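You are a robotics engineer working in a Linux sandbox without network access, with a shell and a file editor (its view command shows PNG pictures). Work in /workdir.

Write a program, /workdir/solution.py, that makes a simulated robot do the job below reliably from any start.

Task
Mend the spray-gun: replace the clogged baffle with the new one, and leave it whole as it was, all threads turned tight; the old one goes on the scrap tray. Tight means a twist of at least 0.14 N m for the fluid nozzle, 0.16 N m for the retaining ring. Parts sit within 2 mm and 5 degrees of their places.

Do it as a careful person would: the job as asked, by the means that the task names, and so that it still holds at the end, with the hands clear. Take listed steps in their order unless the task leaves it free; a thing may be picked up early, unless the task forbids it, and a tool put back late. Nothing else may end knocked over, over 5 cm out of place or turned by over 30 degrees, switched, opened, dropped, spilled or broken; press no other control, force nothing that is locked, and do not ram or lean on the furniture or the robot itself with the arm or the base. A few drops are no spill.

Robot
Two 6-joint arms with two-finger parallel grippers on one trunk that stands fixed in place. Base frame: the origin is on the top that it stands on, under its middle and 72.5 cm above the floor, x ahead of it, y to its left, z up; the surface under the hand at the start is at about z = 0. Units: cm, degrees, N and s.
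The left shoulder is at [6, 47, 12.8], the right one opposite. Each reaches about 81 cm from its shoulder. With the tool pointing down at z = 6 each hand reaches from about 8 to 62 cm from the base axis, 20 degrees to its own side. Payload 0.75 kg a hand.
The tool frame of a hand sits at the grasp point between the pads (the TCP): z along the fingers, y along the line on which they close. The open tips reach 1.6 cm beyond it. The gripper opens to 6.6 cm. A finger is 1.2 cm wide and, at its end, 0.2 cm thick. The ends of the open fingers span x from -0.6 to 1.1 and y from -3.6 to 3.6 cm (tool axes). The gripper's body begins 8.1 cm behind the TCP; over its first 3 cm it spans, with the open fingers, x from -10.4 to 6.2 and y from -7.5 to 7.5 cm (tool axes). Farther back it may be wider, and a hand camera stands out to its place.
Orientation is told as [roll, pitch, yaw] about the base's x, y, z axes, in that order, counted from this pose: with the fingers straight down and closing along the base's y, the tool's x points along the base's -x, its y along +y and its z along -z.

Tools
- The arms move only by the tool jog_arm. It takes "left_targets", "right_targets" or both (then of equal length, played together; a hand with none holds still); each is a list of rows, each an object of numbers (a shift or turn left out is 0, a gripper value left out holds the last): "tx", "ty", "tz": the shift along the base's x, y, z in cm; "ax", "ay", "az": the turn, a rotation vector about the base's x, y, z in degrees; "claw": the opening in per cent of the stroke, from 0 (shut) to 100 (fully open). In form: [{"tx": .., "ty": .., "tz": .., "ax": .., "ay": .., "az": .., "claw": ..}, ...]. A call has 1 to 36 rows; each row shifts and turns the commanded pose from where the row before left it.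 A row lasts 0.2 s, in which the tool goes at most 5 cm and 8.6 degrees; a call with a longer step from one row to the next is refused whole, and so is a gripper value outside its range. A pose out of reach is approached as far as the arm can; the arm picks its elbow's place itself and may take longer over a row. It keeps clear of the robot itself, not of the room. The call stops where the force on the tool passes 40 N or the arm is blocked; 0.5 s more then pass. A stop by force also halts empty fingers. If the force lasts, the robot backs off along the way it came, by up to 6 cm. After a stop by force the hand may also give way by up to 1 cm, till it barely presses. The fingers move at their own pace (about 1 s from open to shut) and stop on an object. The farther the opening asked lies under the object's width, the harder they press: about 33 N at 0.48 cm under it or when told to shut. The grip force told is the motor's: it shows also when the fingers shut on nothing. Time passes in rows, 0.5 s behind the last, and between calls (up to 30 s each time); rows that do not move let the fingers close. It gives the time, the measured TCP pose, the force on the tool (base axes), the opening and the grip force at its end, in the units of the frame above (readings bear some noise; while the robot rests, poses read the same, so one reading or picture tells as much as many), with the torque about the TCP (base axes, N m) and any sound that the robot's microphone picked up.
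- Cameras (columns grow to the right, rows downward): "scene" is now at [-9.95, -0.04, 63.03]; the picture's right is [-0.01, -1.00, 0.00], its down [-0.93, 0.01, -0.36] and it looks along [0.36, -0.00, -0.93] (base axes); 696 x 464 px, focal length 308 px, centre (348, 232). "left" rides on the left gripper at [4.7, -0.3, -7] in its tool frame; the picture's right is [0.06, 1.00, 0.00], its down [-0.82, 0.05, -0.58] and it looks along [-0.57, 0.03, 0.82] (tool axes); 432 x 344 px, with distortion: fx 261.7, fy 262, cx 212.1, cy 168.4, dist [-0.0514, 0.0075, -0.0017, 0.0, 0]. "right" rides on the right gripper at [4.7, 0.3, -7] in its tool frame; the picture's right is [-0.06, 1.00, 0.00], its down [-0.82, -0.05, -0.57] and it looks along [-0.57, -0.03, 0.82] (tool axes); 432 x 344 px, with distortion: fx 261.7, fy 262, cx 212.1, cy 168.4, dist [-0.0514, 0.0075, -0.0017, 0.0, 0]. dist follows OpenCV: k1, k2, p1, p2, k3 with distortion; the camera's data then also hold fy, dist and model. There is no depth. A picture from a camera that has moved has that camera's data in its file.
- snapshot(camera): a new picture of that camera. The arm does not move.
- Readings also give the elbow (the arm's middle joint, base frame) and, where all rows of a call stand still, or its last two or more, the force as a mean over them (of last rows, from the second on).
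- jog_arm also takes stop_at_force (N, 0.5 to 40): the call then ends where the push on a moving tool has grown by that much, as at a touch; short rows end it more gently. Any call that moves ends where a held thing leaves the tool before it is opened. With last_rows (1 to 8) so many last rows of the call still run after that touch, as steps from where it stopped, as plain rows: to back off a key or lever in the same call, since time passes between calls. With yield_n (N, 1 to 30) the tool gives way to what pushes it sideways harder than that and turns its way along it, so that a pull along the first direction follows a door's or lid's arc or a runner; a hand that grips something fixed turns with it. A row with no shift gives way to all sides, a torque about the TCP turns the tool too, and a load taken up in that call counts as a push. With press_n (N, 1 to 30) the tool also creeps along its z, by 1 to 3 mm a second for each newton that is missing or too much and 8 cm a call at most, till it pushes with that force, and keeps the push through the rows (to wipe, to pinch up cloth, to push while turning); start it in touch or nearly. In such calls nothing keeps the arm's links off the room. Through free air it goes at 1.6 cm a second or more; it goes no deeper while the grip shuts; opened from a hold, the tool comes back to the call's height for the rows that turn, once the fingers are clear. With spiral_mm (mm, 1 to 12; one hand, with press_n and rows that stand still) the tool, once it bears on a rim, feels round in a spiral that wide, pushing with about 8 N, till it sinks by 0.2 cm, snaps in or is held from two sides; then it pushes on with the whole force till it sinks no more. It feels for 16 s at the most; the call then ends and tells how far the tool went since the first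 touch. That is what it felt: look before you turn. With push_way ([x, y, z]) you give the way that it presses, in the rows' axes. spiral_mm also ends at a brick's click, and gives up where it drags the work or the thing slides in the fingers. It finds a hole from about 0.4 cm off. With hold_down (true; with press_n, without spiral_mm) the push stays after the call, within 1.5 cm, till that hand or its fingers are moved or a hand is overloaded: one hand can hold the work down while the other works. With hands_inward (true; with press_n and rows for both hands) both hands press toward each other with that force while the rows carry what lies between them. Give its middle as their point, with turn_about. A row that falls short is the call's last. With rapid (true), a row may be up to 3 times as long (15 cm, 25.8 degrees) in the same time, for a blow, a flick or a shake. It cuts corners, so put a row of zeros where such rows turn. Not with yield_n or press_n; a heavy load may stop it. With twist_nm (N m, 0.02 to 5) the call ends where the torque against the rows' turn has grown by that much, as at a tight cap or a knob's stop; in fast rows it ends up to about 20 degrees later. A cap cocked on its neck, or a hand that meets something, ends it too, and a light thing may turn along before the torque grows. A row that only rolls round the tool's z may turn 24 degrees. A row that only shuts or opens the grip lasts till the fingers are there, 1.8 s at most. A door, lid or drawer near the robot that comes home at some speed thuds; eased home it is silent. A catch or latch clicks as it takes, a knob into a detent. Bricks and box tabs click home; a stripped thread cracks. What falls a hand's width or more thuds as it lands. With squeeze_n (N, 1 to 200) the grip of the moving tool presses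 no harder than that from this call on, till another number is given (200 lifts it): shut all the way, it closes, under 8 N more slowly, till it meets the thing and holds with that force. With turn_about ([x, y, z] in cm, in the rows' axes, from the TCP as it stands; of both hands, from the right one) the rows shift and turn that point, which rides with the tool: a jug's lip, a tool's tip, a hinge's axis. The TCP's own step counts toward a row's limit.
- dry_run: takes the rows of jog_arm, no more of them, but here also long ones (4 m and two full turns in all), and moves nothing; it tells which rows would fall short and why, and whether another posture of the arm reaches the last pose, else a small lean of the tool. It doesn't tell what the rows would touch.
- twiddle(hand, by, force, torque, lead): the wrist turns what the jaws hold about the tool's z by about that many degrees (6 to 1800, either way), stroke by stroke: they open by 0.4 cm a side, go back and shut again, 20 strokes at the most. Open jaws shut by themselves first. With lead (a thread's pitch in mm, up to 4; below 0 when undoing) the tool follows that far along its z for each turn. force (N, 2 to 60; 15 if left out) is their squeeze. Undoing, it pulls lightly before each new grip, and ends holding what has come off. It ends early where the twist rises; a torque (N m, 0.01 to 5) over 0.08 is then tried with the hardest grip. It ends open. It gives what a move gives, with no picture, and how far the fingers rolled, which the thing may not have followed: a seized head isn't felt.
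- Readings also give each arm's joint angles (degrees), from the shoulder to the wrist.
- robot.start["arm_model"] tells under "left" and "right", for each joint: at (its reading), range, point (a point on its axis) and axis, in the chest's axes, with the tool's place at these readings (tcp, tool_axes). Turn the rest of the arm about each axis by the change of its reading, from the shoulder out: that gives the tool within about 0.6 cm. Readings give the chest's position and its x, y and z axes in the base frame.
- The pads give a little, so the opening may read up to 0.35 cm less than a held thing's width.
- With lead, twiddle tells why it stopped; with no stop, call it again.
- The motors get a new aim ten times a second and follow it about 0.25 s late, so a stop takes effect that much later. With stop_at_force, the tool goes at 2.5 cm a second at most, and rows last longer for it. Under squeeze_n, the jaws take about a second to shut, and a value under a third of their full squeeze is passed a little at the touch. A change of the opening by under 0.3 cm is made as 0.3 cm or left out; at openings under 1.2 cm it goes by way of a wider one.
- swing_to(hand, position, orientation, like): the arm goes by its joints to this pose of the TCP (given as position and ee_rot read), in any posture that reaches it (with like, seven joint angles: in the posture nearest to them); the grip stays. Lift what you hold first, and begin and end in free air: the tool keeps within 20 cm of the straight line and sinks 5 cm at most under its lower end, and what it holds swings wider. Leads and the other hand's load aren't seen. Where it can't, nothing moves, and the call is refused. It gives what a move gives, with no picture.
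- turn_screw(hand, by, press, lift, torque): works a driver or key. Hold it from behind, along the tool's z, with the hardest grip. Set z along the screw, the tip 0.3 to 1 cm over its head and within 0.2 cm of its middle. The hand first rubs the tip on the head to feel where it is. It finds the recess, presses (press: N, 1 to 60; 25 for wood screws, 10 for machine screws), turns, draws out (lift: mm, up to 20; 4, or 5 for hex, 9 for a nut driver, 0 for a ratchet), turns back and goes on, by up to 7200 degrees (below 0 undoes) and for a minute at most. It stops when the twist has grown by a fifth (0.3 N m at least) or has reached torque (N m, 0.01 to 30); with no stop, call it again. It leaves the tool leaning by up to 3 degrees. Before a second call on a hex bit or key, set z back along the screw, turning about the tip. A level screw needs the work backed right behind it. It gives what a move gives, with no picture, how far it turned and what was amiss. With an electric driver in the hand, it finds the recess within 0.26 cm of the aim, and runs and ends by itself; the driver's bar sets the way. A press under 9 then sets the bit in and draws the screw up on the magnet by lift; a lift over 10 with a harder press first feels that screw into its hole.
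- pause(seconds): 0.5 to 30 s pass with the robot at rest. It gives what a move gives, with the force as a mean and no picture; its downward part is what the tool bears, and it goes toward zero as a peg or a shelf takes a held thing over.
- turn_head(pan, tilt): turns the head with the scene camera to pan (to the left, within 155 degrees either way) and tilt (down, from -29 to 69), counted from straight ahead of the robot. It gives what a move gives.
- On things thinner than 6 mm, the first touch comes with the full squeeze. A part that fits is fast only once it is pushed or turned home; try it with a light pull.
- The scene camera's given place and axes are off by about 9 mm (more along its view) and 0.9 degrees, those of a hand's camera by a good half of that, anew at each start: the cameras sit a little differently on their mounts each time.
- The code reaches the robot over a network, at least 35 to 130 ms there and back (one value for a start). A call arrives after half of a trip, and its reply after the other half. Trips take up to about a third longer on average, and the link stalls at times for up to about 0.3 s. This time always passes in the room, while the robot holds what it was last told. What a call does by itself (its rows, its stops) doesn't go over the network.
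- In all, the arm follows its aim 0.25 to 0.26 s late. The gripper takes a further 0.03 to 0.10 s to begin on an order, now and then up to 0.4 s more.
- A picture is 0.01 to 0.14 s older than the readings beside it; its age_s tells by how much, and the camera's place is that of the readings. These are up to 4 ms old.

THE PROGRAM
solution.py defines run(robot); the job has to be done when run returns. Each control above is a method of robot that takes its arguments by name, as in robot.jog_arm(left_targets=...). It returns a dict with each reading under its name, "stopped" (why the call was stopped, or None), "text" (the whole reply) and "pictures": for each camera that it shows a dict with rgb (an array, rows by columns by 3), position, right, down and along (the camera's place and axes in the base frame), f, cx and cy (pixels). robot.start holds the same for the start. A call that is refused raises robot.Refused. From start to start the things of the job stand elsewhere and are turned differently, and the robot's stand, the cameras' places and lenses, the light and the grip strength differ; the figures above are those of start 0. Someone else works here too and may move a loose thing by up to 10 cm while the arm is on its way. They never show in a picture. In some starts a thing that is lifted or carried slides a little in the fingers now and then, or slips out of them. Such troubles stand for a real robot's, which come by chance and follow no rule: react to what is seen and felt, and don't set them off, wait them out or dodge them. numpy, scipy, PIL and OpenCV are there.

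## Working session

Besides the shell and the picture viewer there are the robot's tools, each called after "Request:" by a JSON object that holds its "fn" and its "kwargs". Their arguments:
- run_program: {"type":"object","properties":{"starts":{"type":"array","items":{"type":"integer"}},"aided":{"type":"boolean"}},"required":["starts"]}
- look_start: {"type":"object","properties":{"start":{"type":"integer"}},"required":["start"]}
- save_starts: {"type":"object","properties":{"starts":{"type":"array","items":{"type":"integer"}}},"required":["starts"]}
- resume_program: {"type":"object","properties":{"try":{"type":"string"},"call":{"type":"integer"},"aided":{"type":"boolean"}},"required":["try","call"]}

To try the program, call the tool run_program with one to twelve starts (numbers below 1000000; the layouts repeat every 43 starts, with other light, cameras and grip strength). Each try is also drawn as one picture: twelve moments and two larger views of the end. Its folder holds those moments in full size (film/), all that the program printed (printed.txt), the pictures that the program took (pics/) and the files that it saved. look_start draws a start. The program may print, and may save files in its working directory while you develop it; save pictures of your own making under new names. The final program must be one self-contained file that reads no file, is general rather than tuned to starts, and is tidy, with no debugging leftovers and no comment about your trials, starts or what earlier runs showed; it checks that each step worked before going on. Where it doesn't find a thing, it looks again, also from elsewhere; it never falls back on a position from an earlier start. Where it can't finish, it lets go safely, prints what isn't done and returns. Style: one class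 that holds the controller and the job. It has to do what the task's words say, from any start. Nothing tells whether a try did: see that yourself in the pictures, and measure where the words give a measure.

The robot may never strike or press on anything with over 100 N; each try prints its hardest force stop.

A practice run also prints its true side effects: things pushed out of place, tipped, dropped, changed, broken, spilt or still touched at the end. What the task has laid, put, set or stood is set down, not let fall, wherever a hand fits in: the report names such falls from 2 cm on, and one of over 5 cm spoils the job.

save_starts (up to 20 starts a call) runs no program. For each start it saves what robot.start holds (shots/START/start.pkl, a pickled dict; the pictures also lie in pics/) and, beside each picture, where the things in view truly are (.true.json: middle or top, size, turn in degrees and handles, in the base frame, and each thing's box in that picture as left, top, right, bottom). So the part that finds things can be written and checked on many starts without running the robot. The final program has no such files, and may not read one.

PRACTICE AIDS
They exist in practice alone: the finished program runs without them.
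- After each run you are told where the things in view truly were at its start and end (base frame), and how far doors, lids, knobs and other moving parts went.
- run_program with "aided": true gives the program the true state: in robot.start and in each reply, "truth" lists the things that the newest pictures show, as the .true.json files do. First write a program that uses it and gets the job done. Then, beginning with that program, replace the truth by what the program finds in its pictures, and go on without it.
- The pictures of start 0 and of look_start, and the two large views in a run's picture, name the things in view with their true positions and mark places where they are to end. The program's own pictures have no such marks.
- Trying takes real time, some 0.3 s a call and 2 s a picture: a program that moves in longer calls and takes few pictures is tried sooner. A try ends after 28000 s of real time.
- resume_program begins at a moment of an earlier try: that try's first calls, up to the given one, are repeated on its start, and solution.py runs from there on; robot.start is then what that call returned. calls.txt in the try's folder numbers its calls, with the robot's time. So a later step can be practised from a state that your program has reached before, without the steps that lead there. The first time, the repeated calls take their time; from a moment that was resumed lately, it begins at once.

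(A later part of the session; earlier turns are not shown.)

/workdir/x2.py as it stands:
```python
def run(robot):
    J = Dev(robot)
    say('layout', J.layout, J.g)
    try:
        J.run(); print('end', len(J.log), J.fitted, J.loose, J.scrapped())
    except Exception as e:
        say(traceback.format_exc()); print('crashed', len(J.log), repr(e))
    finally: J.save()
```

View /workdir/tmp/a.png

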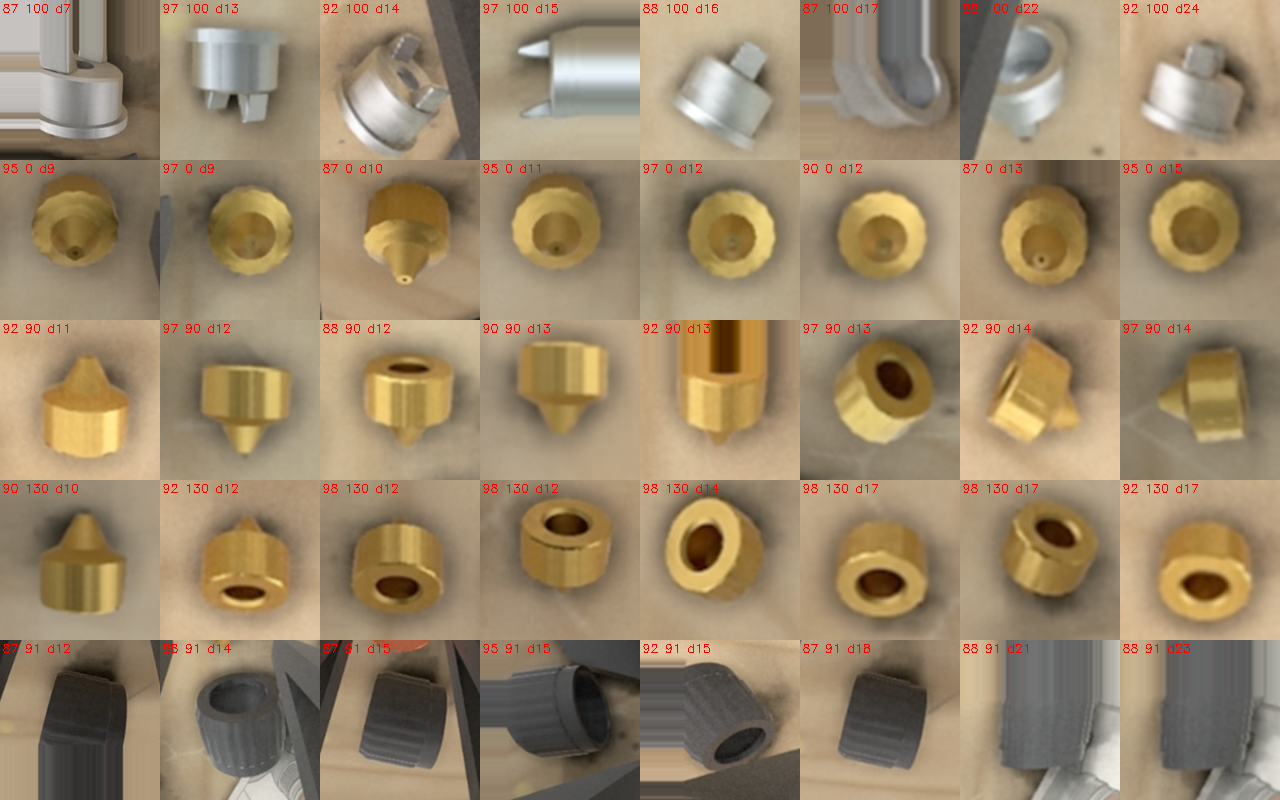

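```bash
cd /workdir; ls; wc -l core.py job.py dev.py x2.py x3.py; cat core.py
```

```text
an1.py
an2.py
an3.py
an4.py
an5.py
an6.py
ba.py
base.py
core.py
core_old.py
core_v2.py
core_v3.py
core_v4.py
core_v5.py
core_v6.py
dev.py
dtools.py
e1.py
e2.py
e3.py
e4.py
fall.py
fg.py
fitf.py
fitg.py
fitg2.py
fn.py
fp.py
full.py
job.py
job_v1.py
job_v2.py
job_v3.py
job_v4.py
log.txt
m0.py
mk.py
pics
runs
shots
solution.py
start0
t1.py
t10.py
t11.py
t12.py
t13.py
t14.py
t15.py
t16.py
t17.py
t18.py
t19.py
t2.py
t20.py
t3.py
t4.py
t5.py
t6.py
t7.py
t8.py
t9.py
tmp
tools.py
vis.py
x1.py
x2.py
x3.py
  510 core.py
  810 job.py
   87 dev.py
    8 x2.py
   33 x3.py
 1448 total
from contextlib import suppress
from types import SimpleNamespace as Record

import cv2
import numpy as np
from numpy.linalg import inv, norm, solve
from scipy.spatial.transform import Rotation

DOWN = np.diag([-1.0, 1.0, -1.0])
JOINTS = [0, 1, 3, 4, 5, 6]
STROKE = 6.6
TIP = 1.6
PLAY = np.array([0.12, 1.0, 0.2, 0.15, 0.25, 0.15])
SCATTER = np.array([0.06, 0.15, 0.1, 0.1, 0.1, 0.15])
SLACK = np.array([0.15, 0.15, 0.2, 0.5, 0.5, 0.5])
JITTER = np.array([0.02, 0.02, 0.02, 0.08, 0.08, 0.08])

# Pictures are balanced on the wooden top and split into lightness, redness and yellowness.
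WOOD = np.float32([0.78, 0.64, 0.49])
OPPONENT = np.float32([[1 / 3, 2, 0], [1 / 3, -2, 2], [1 / 3, 0, -2]])

# How these three change on leaving a solid across its outline.
ANY = (0, 0, 0)
LIGHT = (-1, 0, 0)
DARK = (1, 0, 0)
GREY = (0.7, 0.5, 0.5)
WHITE = (-0.6, 0.55, 0.6)
BRASS = (-0.3, -0.2, -0.93)
SHINY = (-0.7, 0, -0.7)
RED = (0, -1, 0)

# seat, entry: the height of a part's foot when it is home, and where it first meets the gun.
# grasp: the height of the TCP over that foot. colour: lightness, and redness and yellowness for each lightness.
# tilts: how it can come to rest after a fall. waist: where on its axis it is taken then.
PARTS = {
    "retaining ring": Record(width=4.75, height=3.9, seat=10.8, entry=15.0, grasp=2.5, colour=(0.48, 0.08, 0.03),
                             tilts=(90, 180), waist=2.0, pitch=0.2, twist=0.38),
    "air cap": Record(width=3.06, height=3.0, seat=13.8, entry=15.3, grasp=2.7, colour=(0.65, 0.04, 0.04),
                      tilts=(97, 180), waist=1.5, pitch=0),
    "fluid nozzle": Record(width=2.16, height=2.1, seat=13.8, entry=14.7, grasp=2.0, colour=(0.7, 0.33, 0.65),
                           tilts=(90, 138), waist=0.55, pitch=0.13, twist=0.33),
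    "seal ring": Record(width=3.1, height=0.8, seat=13.0, entry=14.7, grasp=1.9, colour=(0.67, 0.92, 0.46),
                        tilts=(90,), waist=0.4, pitch=0),
    "clogged baffle": Record(width=3.4, height=1.2, seat=11.8, entry=14.7, grasp=2.0, colour=(0.48, -0.1, -0.3),
                             tilts=(90,), waist=0.6, pitch=0),
    "new baffle": Record(width=3.4, height=1.2, seat=11.8, entry=14.7, grasp=2.0, colour=(0.9, 0.05, 0.04),
                         tilts=(90,), waist=0.6, pitch=0),
}
RING, CAP, NOZZLE, SEAL, OLD, NEW = PARTS
TABLE = np.stack(np.meshgrid(np.arange(-15, 62, 0.25), np.arange(-50, 55, 0.25), [0.0], indexing="ij"), -1)[:, :, 0]
OVERHEAD = 21.5
HEAD_POSES = (0, 69), (25, 62), (-25, 62), (0, 52)


class SprayGunJob:
    @staticmethod
    def rigid(x=(0, 0, 0), turn=(0, 0, 0)):
        T = np.eye(4)
        T[:3, :3] = cv2.Rodrigues(np.radians(np.array(turn, float)))[0]
        T[:3, 3] = x
        return T

    def step(self, x):
        return self.rigid(x[:3], x[3:])

    @staticmethod
    def unstep(T):
        return np.r_[T[:3, 3], Rotation.from_matrix(T[:3, :3]).as_rotvec(degrees=True)]

    @staticmethod
    def frame(R, x):
        U, _, V = np.linalg.svd(R)
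        T = np.eye(4)
        T[:3, :3], T[:3, 3] = U @ V, x
        return T

    @staticmethod
    def apply(T, X):
        return X @ T[:3, :3].T + T[:3, 3]

    def gap_between(self, A, B):
        """Shift and turn, in fixed axes, that lead from pose A to pose B."""
        turn = Rotation.from_matrix(B[:3, :3] @ A[:3, :3].T).as_rotvec(degrees=True)
        return np.r_[B[:3, 3] - A[:3, 3], turn]

    def moved(self, T, x):
        out = self.rigid(turn=x[3:]) @ T
        out[:3, 3] = T[:3, 3] + x[:3]
        return out

    def upright(self, x, yaw, lean=0):
        return self.rigid(x, (0, 0, yaw)) @ self.rigid(turn=(0, -lean, 0)) @ self.frame(DOWN, (0, 0, 0))

    # shapes
    @staticmethod
    def lathe(*circles, at=(0, 0), n=40):
        a = np.arange(n) * 2 * np.pi / n
        return np.vstack([np.c_[at[0] + r * np.cos(a), at[1] + r * np.sin(a), np.full(n, z)] for r, z in circles])

    @staticmethod
    def box(xs, ys, zs):
        return np.array([(x, y, z) for x in xs for y in ys for z in zs], float)

    @staticmethod
    def rod(a, b, r, n=20, phase=0):
        a, b = np.array(a, float), np.array(b, float)
        side = np.cross(b - a, (0, 0, 1)) / norm((b - a)[:2])
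        t = np.arange(n) * 2 * np.pi / n + phase
        rim = r * (np.outer(np.cos(t), side) + np.outer(np.sin(t), np.cross(side, b - a) / norm(b - a)))
        return np.vstack([a + rim, b + rim])

    def shape(self, name):
        """A part as convex solids, each with the look of its outline against the table."""
        lathe = self.lathe
        if name == RING:
            return [(lathe((2.32, 0), (2.41, 0.9), (2.41, 3.14), (2.2, 3.87)), GREY), (lathe((1.56, 3.9)), ANY)]
        if name == CAP:
            horns = [(self.box((-0.43, 0.43), (0.98 * s, 1.31 * s), (2, 3)), ANY) for s in (-1, 1)]
            return [(lathe((1.74, 0), (1.74, 0.38)), ANY), (lathe((1.55, 0.4), (1.55, 1.95)), ANY),
                    (lathe((0.5, 2.1)), ANY)] + horns
        if name == NOZZLE:
            return [(lathe((1.09, 0), (1.09, 1.03)), BRASS), (lathe((1.12, 1.03)), SHINY),
                    (lathe((0.605, 1.29), (0.12, 2.12)), ANY), (lathe((0.12, 2.12), n=12), DARK)]
        if name == SEAL:
            return [(lathe((1.56, 0), (1.56, 0.77)), RED), (lathe((0.53, 0.73)), ANY)]
        if name == OLD:
            return [(lathe((1.7, 0), (1.7, 1.19)), GREY), (lathe((0.55, 1.15)), ANY)]
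        holes = [(lathe((0.16, 1.2), at=at, n=12), DARK) for at in lathe((1.2, 0), n=8)]
        return [(lathe((1.71, 0), (1.71, 1.2)), WHITE), (lathe((1.71, 1.2)), LIGHT), (lathe((0.52, 1.2)), DARK)] + holes

    def resting(self, name, tilt):
        """A part's pose as it rests at this tilt, with its waist over the origin and its top toward x."""
        T = self.rigid(turn=(0, tilt, 0)) @ self.rigid((0, 0, -PARTS[name].waist))
        T[2, 3] -= min(self.apply(T, X)[:, 2].min() for X, _ in self.shape(name))
        return T

    def gun(self):
        """The gun with the parts that are on it. What has been put back loosely only hides what is behind it."""
        lathe, box, rod, on = self.lathe, self.box, self.rod, self.fitted
        solids = [(box((-5.03, 5.03), (-13.56, 4.51), (0, 0.63)), GREY)]
        solids += [(lathe((0.525, 0.82), at=(x, y), n=12), LIGHT) for x in (-3.84, 3.84) for y in (3.21, -12.31)]
        solids += [(box((-3, 3), (-9.9, -4), (0.8, 7)), None), (box((-3.8, 3.8), (-7.6, -6.2), (1, 2.6)), None),
                   (rod((0, -13.17, 3.16), (0, -15.38, 2.73), 0.77), BRASS),
                   (rod((0, -1.6, 6.5), (0, -12.8, 3.9), 1.7, 4, np.pi / 4), None),
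                   (rod((-1.7, 0, 5.9), (-3, 0, 5.9), 0.76), BRASS), (lathe((1.1, 1.4), (1.65, 3.5), (1.65, 9)), None),
                   (rod((0, 3.61, 6.83), (0, 4.57, 6.24), 0.97, 6), BRASS),
                   (rod((0, 1.5, 8.44), (0, 3.5, 6.88), 0.757), LIGHT), (lathe((2.05, 9.6), (2.05, 10.7)), None)]
        if RING in on:
            solids += [(lathe((2.25, 10.8), (2.27, 13.9), (2.15, 14.75)), DARK)]
        else:
            top = 13.8 if SEAL in on else 13.0 if on else 11.8
            solids += [(lathe((2.055, 10.73), (1.89, 11.8)), LIGHT)]
            solids += [(lathe((1.71, 11.8), (1.71, 13)), ANY if OLD in on else None)] * bool(on)
            solids += [(lathe((1.56, 13), (1.56, 13.8)), RED if OLD in on else None)] * (SEAL in on)
            if NOZZLE in on:
                solids += [(lathe((1.08, 13.8), (1.08, 14.9)), ANY), (lathe((0.6, 15.1), (0.1, 15.9)), None)]
            else:
                solids += [(lathe((0.495, top), (0.495, 14.7)), (-0.3, 0.8, -0.5) if SEAL in on else BRASS)]
            solids += [(lathe((1.78, 13.8), (1.78, 14.2)), None)] * (CAP in on)
        if CAP in on:
            solids += [(lathe((1.53, 14.6), (1.53, 15.9)), None), (lathe((1.534, 15.9)), LIGHT), (lathe((0.48, 15.97)), DARK)]
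            solids += [(box((-0.43, 0.43), (0.9 * s, 1.35 * s), (15.9, 16.8)), None) for s in (-1, 1)]
        return solids

    def placed(self, T, solids):
        return [(self.apply(T, X), edge) for X, edge in solids]

    @staticmethod
    def fingers(gap, whole=True):
        tip = [(-0.05, 0, TIP), (0.93, 0, TIP), (0.93, 0.19, TIP), (1.55, 1.49, -1.4), (-1.47, 0.4, -2.4)]
        root = [(-2.9, 0.8, -6.4), (2.3, 4, -2.5), (2.3, 0.8, -5), (-2.6, 4, -5)]
        X = np.array(tip + root * whole) + (0, gap / 2, 0)
        return [X, X * (1, -1, 1)]

    # arms
    def __init__(self, robot):
        self.robot, self.now = robot, robot.start
        self.random = np.random.default_rng(0)
        self.world = np.eye(4)
        self.gun_place, self.scene_error = np.eye(4), np.eye(4)
        self.fitted, self.lying, self.fallen = [OLD, SEAL, NOZZLE, CAP, RING], {}, {}
        self.tray, self.leaflet = None, None
        self.undone, self.turns, self.loose, self.misses = 0, {}, False, 0
        self.left, self.right = self.new_arm("left"), self.new_arm("right")

    def new_arm(self, name):
        model, chest = self.now["arm_model"][name], np.array(self.now["chest position"])
        axes = np.array(model["axis"])[JOINTS]
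        arm = Record(name=name, at=np.array(model["at"])[JOINTS], points=np.array(model["point"])[JOINTS] + chest,
                     axes=axes / norm(axes, axis=1)[:, None], limits=np.array(model["range"])[JOINTS],
                     tcp=self.frame(np.array(model["tool_axes"]).T, model["tcp"] + chest),
                     lag=np.r_[np.zeros(12), PLAY], side=np.ones(6), held=None, hold=np.eye(4),
                     hand=1 if name == "left" else -1,
                     lag_cov=np.diag(np.r_[0.5, 0.5, 0.5, 0.1, 0.1, 0.1, 0.1, 0.5, 0.3, 0.1, 0.2, 0.1, 0.15 * PLAY] ** 2),
                     seen_at=np.zeros(3), centred=False, cal=np.zeros(18),
                     cov=np.diag(np.r_[1, 1, 1, 2.5, 2.5, 3.5, 1.5, 1.5, 0.2, 0.3, 0.3, 2, SLACK] ** 2))
        roll, pitch, yaw = 5 * np.round(np.array(self.now[name + "_ee_rot"]) / 5)
        arm.command = self.upright(self.now[name + "_position"], yaw, -pitch)
        arm.given_mount = inv(self.reading(arm)) @ self.camera_pose(self.now["pictures"][name])
        arm.mount = arm.given_mount
        return arm

    def reading(self, arm):
        turn = Rotation.from_euler("xyz", self.now[arm.name + "_ee_rot"], degrees=True).as_matrix()
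        return self.frame(turn @ DOWN, self.now[arm.name + "_position"])

    def opening(self, arm):
        return self.now[arm.name + "_finger_gap"]

    def forward(self, arm, q):
        T, axes, points = np.eye(4), [], []
        for axis, point, angle in zip(arm.axes, arm.points, q - arm.at):
            axes.append(T[:3, :3] @ axis)
            points.append(self.apply(T, point))
            turn = self.rigid(turn=axis * angle)
            turn[:3, 3] = point - turn[:3, :3] @ point
            T = T @ turn
        T, axes = T @ arm.tcp, np.array(axes)
        return T, np.r_[np.radians(np.cross(axes, T[:3, 3] - points)).T, axes.T], points

    def inverse(self, arm, T, q):
        for _ in range(40):
            now, J, _ = self.forward(arm, q)
            error = self.gap_between(now, T)
            if norm(error) < 1e-3:
                return q
            change = solve(J.T @ J + 1e-5 * np.eye(6), J.T @ error)
            q = q + change / max(1, np.abs(change).max() / 20)
        return None

    def joints(self, arm, T=None):
        q = np.array(self.now[arm.name + "_joint angles"])[JOINTS]
        return self.inverse(arm, self.reading(arm) if T is None else T, q)

    def tool(self, arm, q=None, cal=None):
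        """True pose of the tool in the gun's frame."""
        q, cal = self.joints(arm) if q is None else q, arm.cal if cal is None else cal
        return self.moved(self.step(cal[6:12]) @ self.world @ self.forward(arm, q + cal[:6])[0], cal[12:])

    def joints_for(self, arm, poses):
        """Joint angles that lead from where the arm is through these true poses, or None."""
        path = [self.joints(arm) + arm.cal[:6]]
        for T in poses:
            path.append(self.inverse(arm, inv(self.step(arm.cal[6:12]) @ self.world) @ self.moved(T, -arm.cal[12:]), path[-1]))
            if path[-1] is None:
                return None
        path = np.array(path[1:]) - arm.cal[:6]
        spare = np.minimum(path - arm.limits[:, 0], arm.limits[:, 1] - path)
        return path if spare.min() > 1 and spare[:, 2].min() > 16 else None

    def call(self, name, **arguments):
        reply = getattr(self.robot, name)(**arguments)
        if "left_position" in reply:
            self.now = reply
        return reply

    def forget_lag(self, arm):
        arm.command, arm.lag[:6] = self.reading(arm), 0
        arm.lag_cov[:6], arm.lag_cov[:, :6] = 0, 0
        arm.lag_cov[:6, :6] = np.eye(6) * 0.3 ** 2

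    def send(self, arm, poses, gap=None, **options):
        rows = []
        for T in poses:
            d = self.gap_between(arm.command, T)
            n = int(max(1, np.ceil(norm(d[:3]) / 4.9), np.ceil(norm(d[3:]) / 8.5)))
            rows += [dict(zip(("tx", "ty", "tz", "ax", "ay", "az"), (d / n).tolist())) for _ in range(n)]
            arm.command = T
        if gap is not None:
            rows[0]["claw"] = float(np.clip(100 * gap / STROKE, 0, 100))
        for i in range(0, len(rows), 36):
            reply = self.call("jog_arm", **{arm.name + "_targets": rows[i:i + 36]}, **options)
            if reply["stopped"]:
                self.forget_lag(arm)
                break
        return reply["stopped"]

    def lag_terms(self, arm, q, side):
        """How the joints' lag depends on: a shift and a turn of the command, their sag, and their friction."""
        T, J, _ = self.forward(arm, q)
        back = inv(J)
        return np.c_[back[:, :3], back[:, 3:] @ T[:3, :3], np.eye(6), np.diag(side)]

    def drive(self, arm, path, gap=None, free=True, slack=False, **options):
        """Runs through joint angles, leading each joint by its lag, which free moves teach."""
        start = turned_at = self.joints(arm)
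        idle = np.abs(np.array(path) - start).max(axis=0) < 0.03
        effort = np.where(idle, 0.5, 1) * (1, not slack, not slack, 1, 1, 1)
        before, poses = self.reading(arm), []
        for q in path:
            going = np.abs(q - turned_at) >= 0.03
            arm.side, turned_at = np.where(going, np.sign(q - turned_at), arm.side), np.where(going, q, turned_at)
            H = self.lag_terms(arm, q, arm.side * effort)
            poses.append(self.forward(arm, q + H @ arm.lag)[0])
        stopped = self.send(arm, poses, gap, **options)
        d = self.gap_between(before, self.reading(arm))
        far = min(1, norm(d[:3]) / 30 + norm(d[3:]) / 300)
        arm.lag_cov += np.diag(np.repeat([0.03 ** 2 + 0.3 ** 2 * far, 1e-4, 1e-4 + 0.2 ** 2 * far, 0], (3, 3, 6, 6)))
        if stopped and not options.keys() & {"stop_at_force", "twist_nm"}:
            raise RuntimeError("the arm was stopped: %s" % stopped)
        if free and not stopped:
            now = self.joints(arm)
            stuck = (effort < 1) | ((np.abs(now - start) < 0.06) & (arm.side * (q - now) < 0))
            noise = np.diag((0.14 + 2 * PLAY * stuck) ** 2)
            gain = arm.lag_cov @ H.T @ inv(H @ arm.lag_cov @ H.T + noise)
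            arm.lag = arm.lag + gain @ (q - now)
            arm.lag_cov -= gain @ H @ arm.lag_cov
        return stopped

    def follow(self, arm, poses, gap=None, **options):
        path = self.joints_for(arm, poses)
        if path is None:
            raise RuntimeError("a place is out of reach")
        return self.drive(arm, path, gap, **options)

    @staticmethod
    def yaw_of(T, middle=0):
        return (np.degrees(np.arctan2(-T[0, 1], T[1, 1])) - middle + 180) % 360 - 180 + middle

    def route(self, arm, goals, pace=3.0):
        """Straight lines from the tool through the goals, easing into each; the wrist turns within its range."""
        poses = [self.tool(arm)]
        for B in goals:
            A = poses[-1]
            swing = self.yaw_of(B, -65 * arm.hand) - self.yaw_of(A, -65 * arm.hand)
            d = self.gap_between(self.moved(A, np.r_[0, 0, 0, 0, 0, swing]), B)
            d[3:] = self.rigid(turn=(0, 0, -swing))[:3, :3] @ d[3:]
            n = int(max(1, np.ceil(norm(d[:3]) / pace), np.ceil(np.hypot(norm(d[3:]), swing) / 7)))
            share = np.linspace(0, 1, n + 1 + (n > 2))[1:]
            for s in 0.6 * share + 0.4 * np.sin(share * np.pi / 2):
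                poses.append(self.moved(self.moved(A, d * s), np.r_[0, 0, 0, 0, 0, swing * s]))
        return poses[1:]

    def go(self, arm, *goals, pace=3.0, gap=None, **options):
        return self.follow(arm, self.route(arm, goals, pace), gap, **options)

    def trim(self, arm, goal, across=0.04, height=0.08, tilt=0.5):
        """Settles at a pose with the joints that serve best; each one that is moved brings its own scatter."""
        scale = np.array([across, across, height, tilt, tilt, 1.2])
        for _ in range(12):
            q = self.joints(arm)
            miss = self.gap_between(self.tool(arm, q), goal) / scale
            if np.abs(miss).max() < 1:
                return True
            J = np.kron(np.eye(2), self.world[:3, :3]) @ self.forward(arm, q)[1] / scale[:, None]
            options = []
            for used in np.array(list(np.ndindex(*[2] * 6))[1:], bool):
                change = np.zeros(6)
                change[used] = np.linalg.lstsq(J[:, used], miss, rcond=None)[0]
                scatter = SCATTER * used * np.where(change * arm.side < 0, 1.3, 1)
                options.append((norm(miss - J @ change) ** 2 + 0.6 * norm(J * scatter) ** 2, change))
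            self.drive(arm, [q + min(options, key=lambda o: o[0])[1]])
        return False

    def grip(self, arm, gap, **options):
        self.send(arm, [arm.command], gap, **options)
        return self.opening(arm)

    # seeing
    def camera_pose(self, picture):
        return self.frame(np.array([picture[k] for k in ("right", "down", "along")]).T, picture["position"])

    @staticmethod
    def balanced(rgb):
        pixels = rgb[::3, ::3].reshape(-1, 3).astype(np.float32)
        red, green, blue = pixels.T
        warm = pixels[(red > 1.12 * blue) & (red < 1.6 * green) & (green > 60)]
        image = np.sqrt(rgb * (WOOD / np.median(warm if len(warm) > 200 else pixels + 1, axis=0))) @ OPPONENT
        return np.dstack([cv2.GaussianBlur(image[..., i], (0, 0), blur) for i, blur in enumerate((0.6, 0.9, 0.9))])

    def view(self, picture):
        rgb = picture["rgb"]
        return Record(rgb=rgb, image=self.balanced(rgb),
                      focal=np.array([picture["f"], picture.get("fy", picture["f"])]),
                      centre=np.array([picture["cx"], picture["cy"]]), dist=picture.get("dist", np.zeros(5)),
                      given=self.camera_pose(picture), size=np.array(rgb.shape[1::-1]),
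                      blocked=np.zeros(rgb.shape[:2], np.uint8))

    def look(self, arm):
        view = self.view(self.call("snapshot", camera=arm.name)["pictures"][arm.name])
        view.q = self.joints(arm)
        view.pose = self.tool(arm, view.q) @ arm.mount
        self.block(view, [self.apply(inv(arm.mount), X) for X in self.fingers(self.opening(arm))])
        return view

    @staticmethod
    def project(view, X):
        p = X[..., :2] / np.maximum(X[..., 2:], 0.3)
        x, y = p[..., 0], p[..., 1]
        k1, k2, p1, p2, k3 = view.dist
        r = np.minimum(x * x + y * y, 2)
        gain = 1 + r * (k1 + r * (k2 + r * k3))
        bent = np.stack([x * gain + 2 * p1 * x * y + p2 * (r + 2 * x * x),
                         y * gain + 2 * p2 * x * y + p1 * (r + 2 * y * y)], -1)
        return bent * view.focal + view.centre

    def cover(self, view, mask, X, margin=4):
        """Paints a convex solid, given in the camera's frame, and tells the corners of its outline."""
        uv = np.clip(self.project(view, X), -3000, 3000).astype(np.float32)
        rim = cv2.convexHull(uv, returnPoints=False).ravel()
        polygon = np.round(uv[rim]).astype(np.int32)
        cv2.fillConvexPoly(mask, polygon, 1)
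        cv2.polylines(mask, [polygon], True, 1, margin)
        return np.r_[rim, rim[0]], uv

    def block(self, view, solids, margin=5):
        for X in solids:
            self.cover(view, view.blocked, X, margin)

    def outline(self, view, solids, pose, spacing=4.0, blocked=True):
        """Visible points on the rims of convex solids, which are listed from back to front."""
        covered = view.blocked * np.uint8(blocked)
        found = [np.zeros((0, 9))]
        for X, edge in solids[::-1]:
            hidden = covered.copy()
            rim, uv = self.cover(view, covered, self.apply(pose, X))
            along = np.r_[0, np.cumsum(norm(np.diff(uv[rim], axis=0), axis=1) + 1e-6)]
            if along[-1] < 10:
                covered = hidden
            elif edge is not None:
                n = max(8, int(along[-1] / spacing))
                s = (np.arange(n) + 0.5) * along[-1] / n
                k = np.searchsorted(along, s) - 1
                A, B = X[rim[k]], X[rim[k + 1]]
                P = A + (B - A) * ((s - along[k]) / (along[k + 1] - along[k]))[:, None]
                at = np.round(self.project(view, self.apply(pose, P))).astype(int)
                keep = np.all((at > 3) & (at < view.size - 4), axis=1)
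                keep[keep] = hidden[at[keep, 1], at[keep, 0]] == 0
                found.append(np.c_[P, (B - A) / norm(B - A, axis=1)[:, None], np.tile(edge, (n, 1))][keep])
        return np.vstack(found)

    def normals(self, view, marks, pose):
        X = self.apply(pose, marks[:, :3])
        uv = self.project(view, X)
        tangent = self.project(view, X + 0.01 * marks[:, 3:6] @ pose[:3, :3].T) - uv
        tangent /= norm(tangent, axis=1)[:, None] + 1e-12
        return X, uv, tangent, tangent[:, ::-1] * (1, -1)

    def edges(self, view, marks, pose, reach):
        """For each outline point: its normal in the picture, the way to the best edge, and that edge's strength."""
        X, uv, tangent, normal = self.normals(view, marks, pose)
        s = np.arange(-reach - 1, reach + 1.01, 0.5)
        rays = uv[:, None] + s[:, None] * normal[:, None]
        profile = sum(cv2.remap(view.image, (rays + o * tangent[:, None]).astype(np.float32), None, cv2.INTER_LINEAR,
                                borderMode=cv2.BORDER_REPLICATE) for o in (-1, 0, 1)) / 3
        slope, colour = profile[:, 2:] - profile[:, :-2], marks[:, None, 6:].astype(np.float32)
        e = np.where(colour.any(axis=2), (slope * colour).sum(axis=2), norm(slope, axis=2))
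        before, here, after, s = e[:, :-2], e[:, 1:-1], e[:, 2:], s[2:-2]
        merit = (here > before) * (here >= after) * np.minimum(here, 0.08 + 0.3 * here) * np.exp(-(s / reach) ** 2)
        best = np.arange(len(X)), merit.argmax(axis=1)
        a, b, c = before[best], here[best], after[best]
        strength = b * (merit[best] > 0)
        offset = s[best[1]] + np.clip(0.25 * (a - c) / np.minimum(a - 2 * b + c, -1e-9), -0.25, 0.25)
        return X, normal, offset, strength

    def align(self, view, marks, pose, x, prior, reaches):
        for reach in reaches:
            T = pose @ self.step(x)
            X, normal, offset, strength = self.edges(view, marks, T, reach)
            g = np.c_[normal, -(normal * X[:, :2]).sum(axis=1) / X[:, 2]] * (view.focal[0] / X[:, 2:]) @ pose[:3, :3]
            J = np.c_[g, np.radians(np.cross((X - T[:3, 3]) @ pose[:3, :3], g))]
            trust, change = np.clip(strength / 0.04 - 0.2, 0, 1), np.zeros(6)
            for _ in range(4):
                w = trust / (1 + ((offset - J @ change) / max(0.5, reach / 4)) ** 2)
                information = J.T @ (w[:, None] * J)
                change = solve(information + prior, J.T @ (w * offset) - prior @ x)
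            x = x + change
        hits = trust * np.exp(-(offset - J @ change) ** 2)
        return x, hits.sum() / max(len(hits), 20), information

    def guesses(self, view, solids, pose, cov, count):
        """Draws many corrections of a pose and keeps those that lay most of the outline on edges."""
        marks = self.outline(view, solids, pose, 7, blocked=False)
        if len(marks) < 8:
            return []
        _, uv, _, normal = self.normals(view, marks, pose)
        flow = np.array([self.normals(view, marks, pose @ self.step(0.01 * e))[1] - uv for e in np.eye(6)]) / 0.01
        draws = 1.3 * self.random.normal(size=(250, 200, 6)) @ np.linalg.cholesky(cov).T
        slopes = np.array([cv2.Sobel(view.image, -1, *way, scale=1 / 8) for way in ((1, 0), (0, 1))])
        slopes[:, view.blocked > 0] = 0
        total = np.zeros(draws.shape[:2])
        for i, colour in enumerate(marks[:, 6:].astype(np.float32)):
            at = (uv[i] + draws @ flow[:, i]).astype(np.float32)
            low = np.clip(at.min(axis=(0, 1)) - 3, 0, view.size - 8).astype(int)
            high = np.clip(at.max(axis=(0, 1)) + 4, low + 8, view.size).astype(int)
            slope = np.tensordot(normal[i].astype(np.float32), slopes[:, low[1]:high[1], low[0]:high[0]], 1)
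            strength = slope @ colour if colour.any() else norm(slope, axis=2)
            strength = cv2.dilate(np.clip(strength / 0.05 - 0.25, 0, 1), np.ones((4, 4)))
            total += cv2.remap(strength, at - np.float32(low), None, cv2.INTER_LINEAR)
        best = draws.reshape(-1, 6)[np.argsort(-total.ravel())[:400]]
        shifts, kept = np.tensordot(best, flow, 1), []
        while len(best) and len(kept) < count:
            kept.append(best[0])
            apart = norm(shifts - shifts[0], axis=2).mean(axis=1) > 2.5
            best, shifts = best[apart], shifts[apart]
        return kept

    def fit(self, view, solids, pose, cov, count=5):
        """Refines a pose in the camera's frame; gives the correction, the share of edges met and the information."""
        prior, results = inv(cov), [(np.zeros(6), 0, np.zeros((6, 6)))]
        for x in [np.zeros(6)] + self.guesses(view, solids, pose, cov, count):
            for spacing, reaches in ((6, (3, 3) if x.any() else (6, 4)), (3, (3, 2, 2, 2))):
                marks = self.outline(view, solids, pose @ self.step(x), spacing)
                if len(marks) < 8:
                    break
                x, score, information = self.align(view, marks, pose, x, prior, reaches)
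            else:
                results.append((x, score, information))
        return max(results, key=lambda r: r[1] - 0.003 * r[0] @ prior @ r[0])
```

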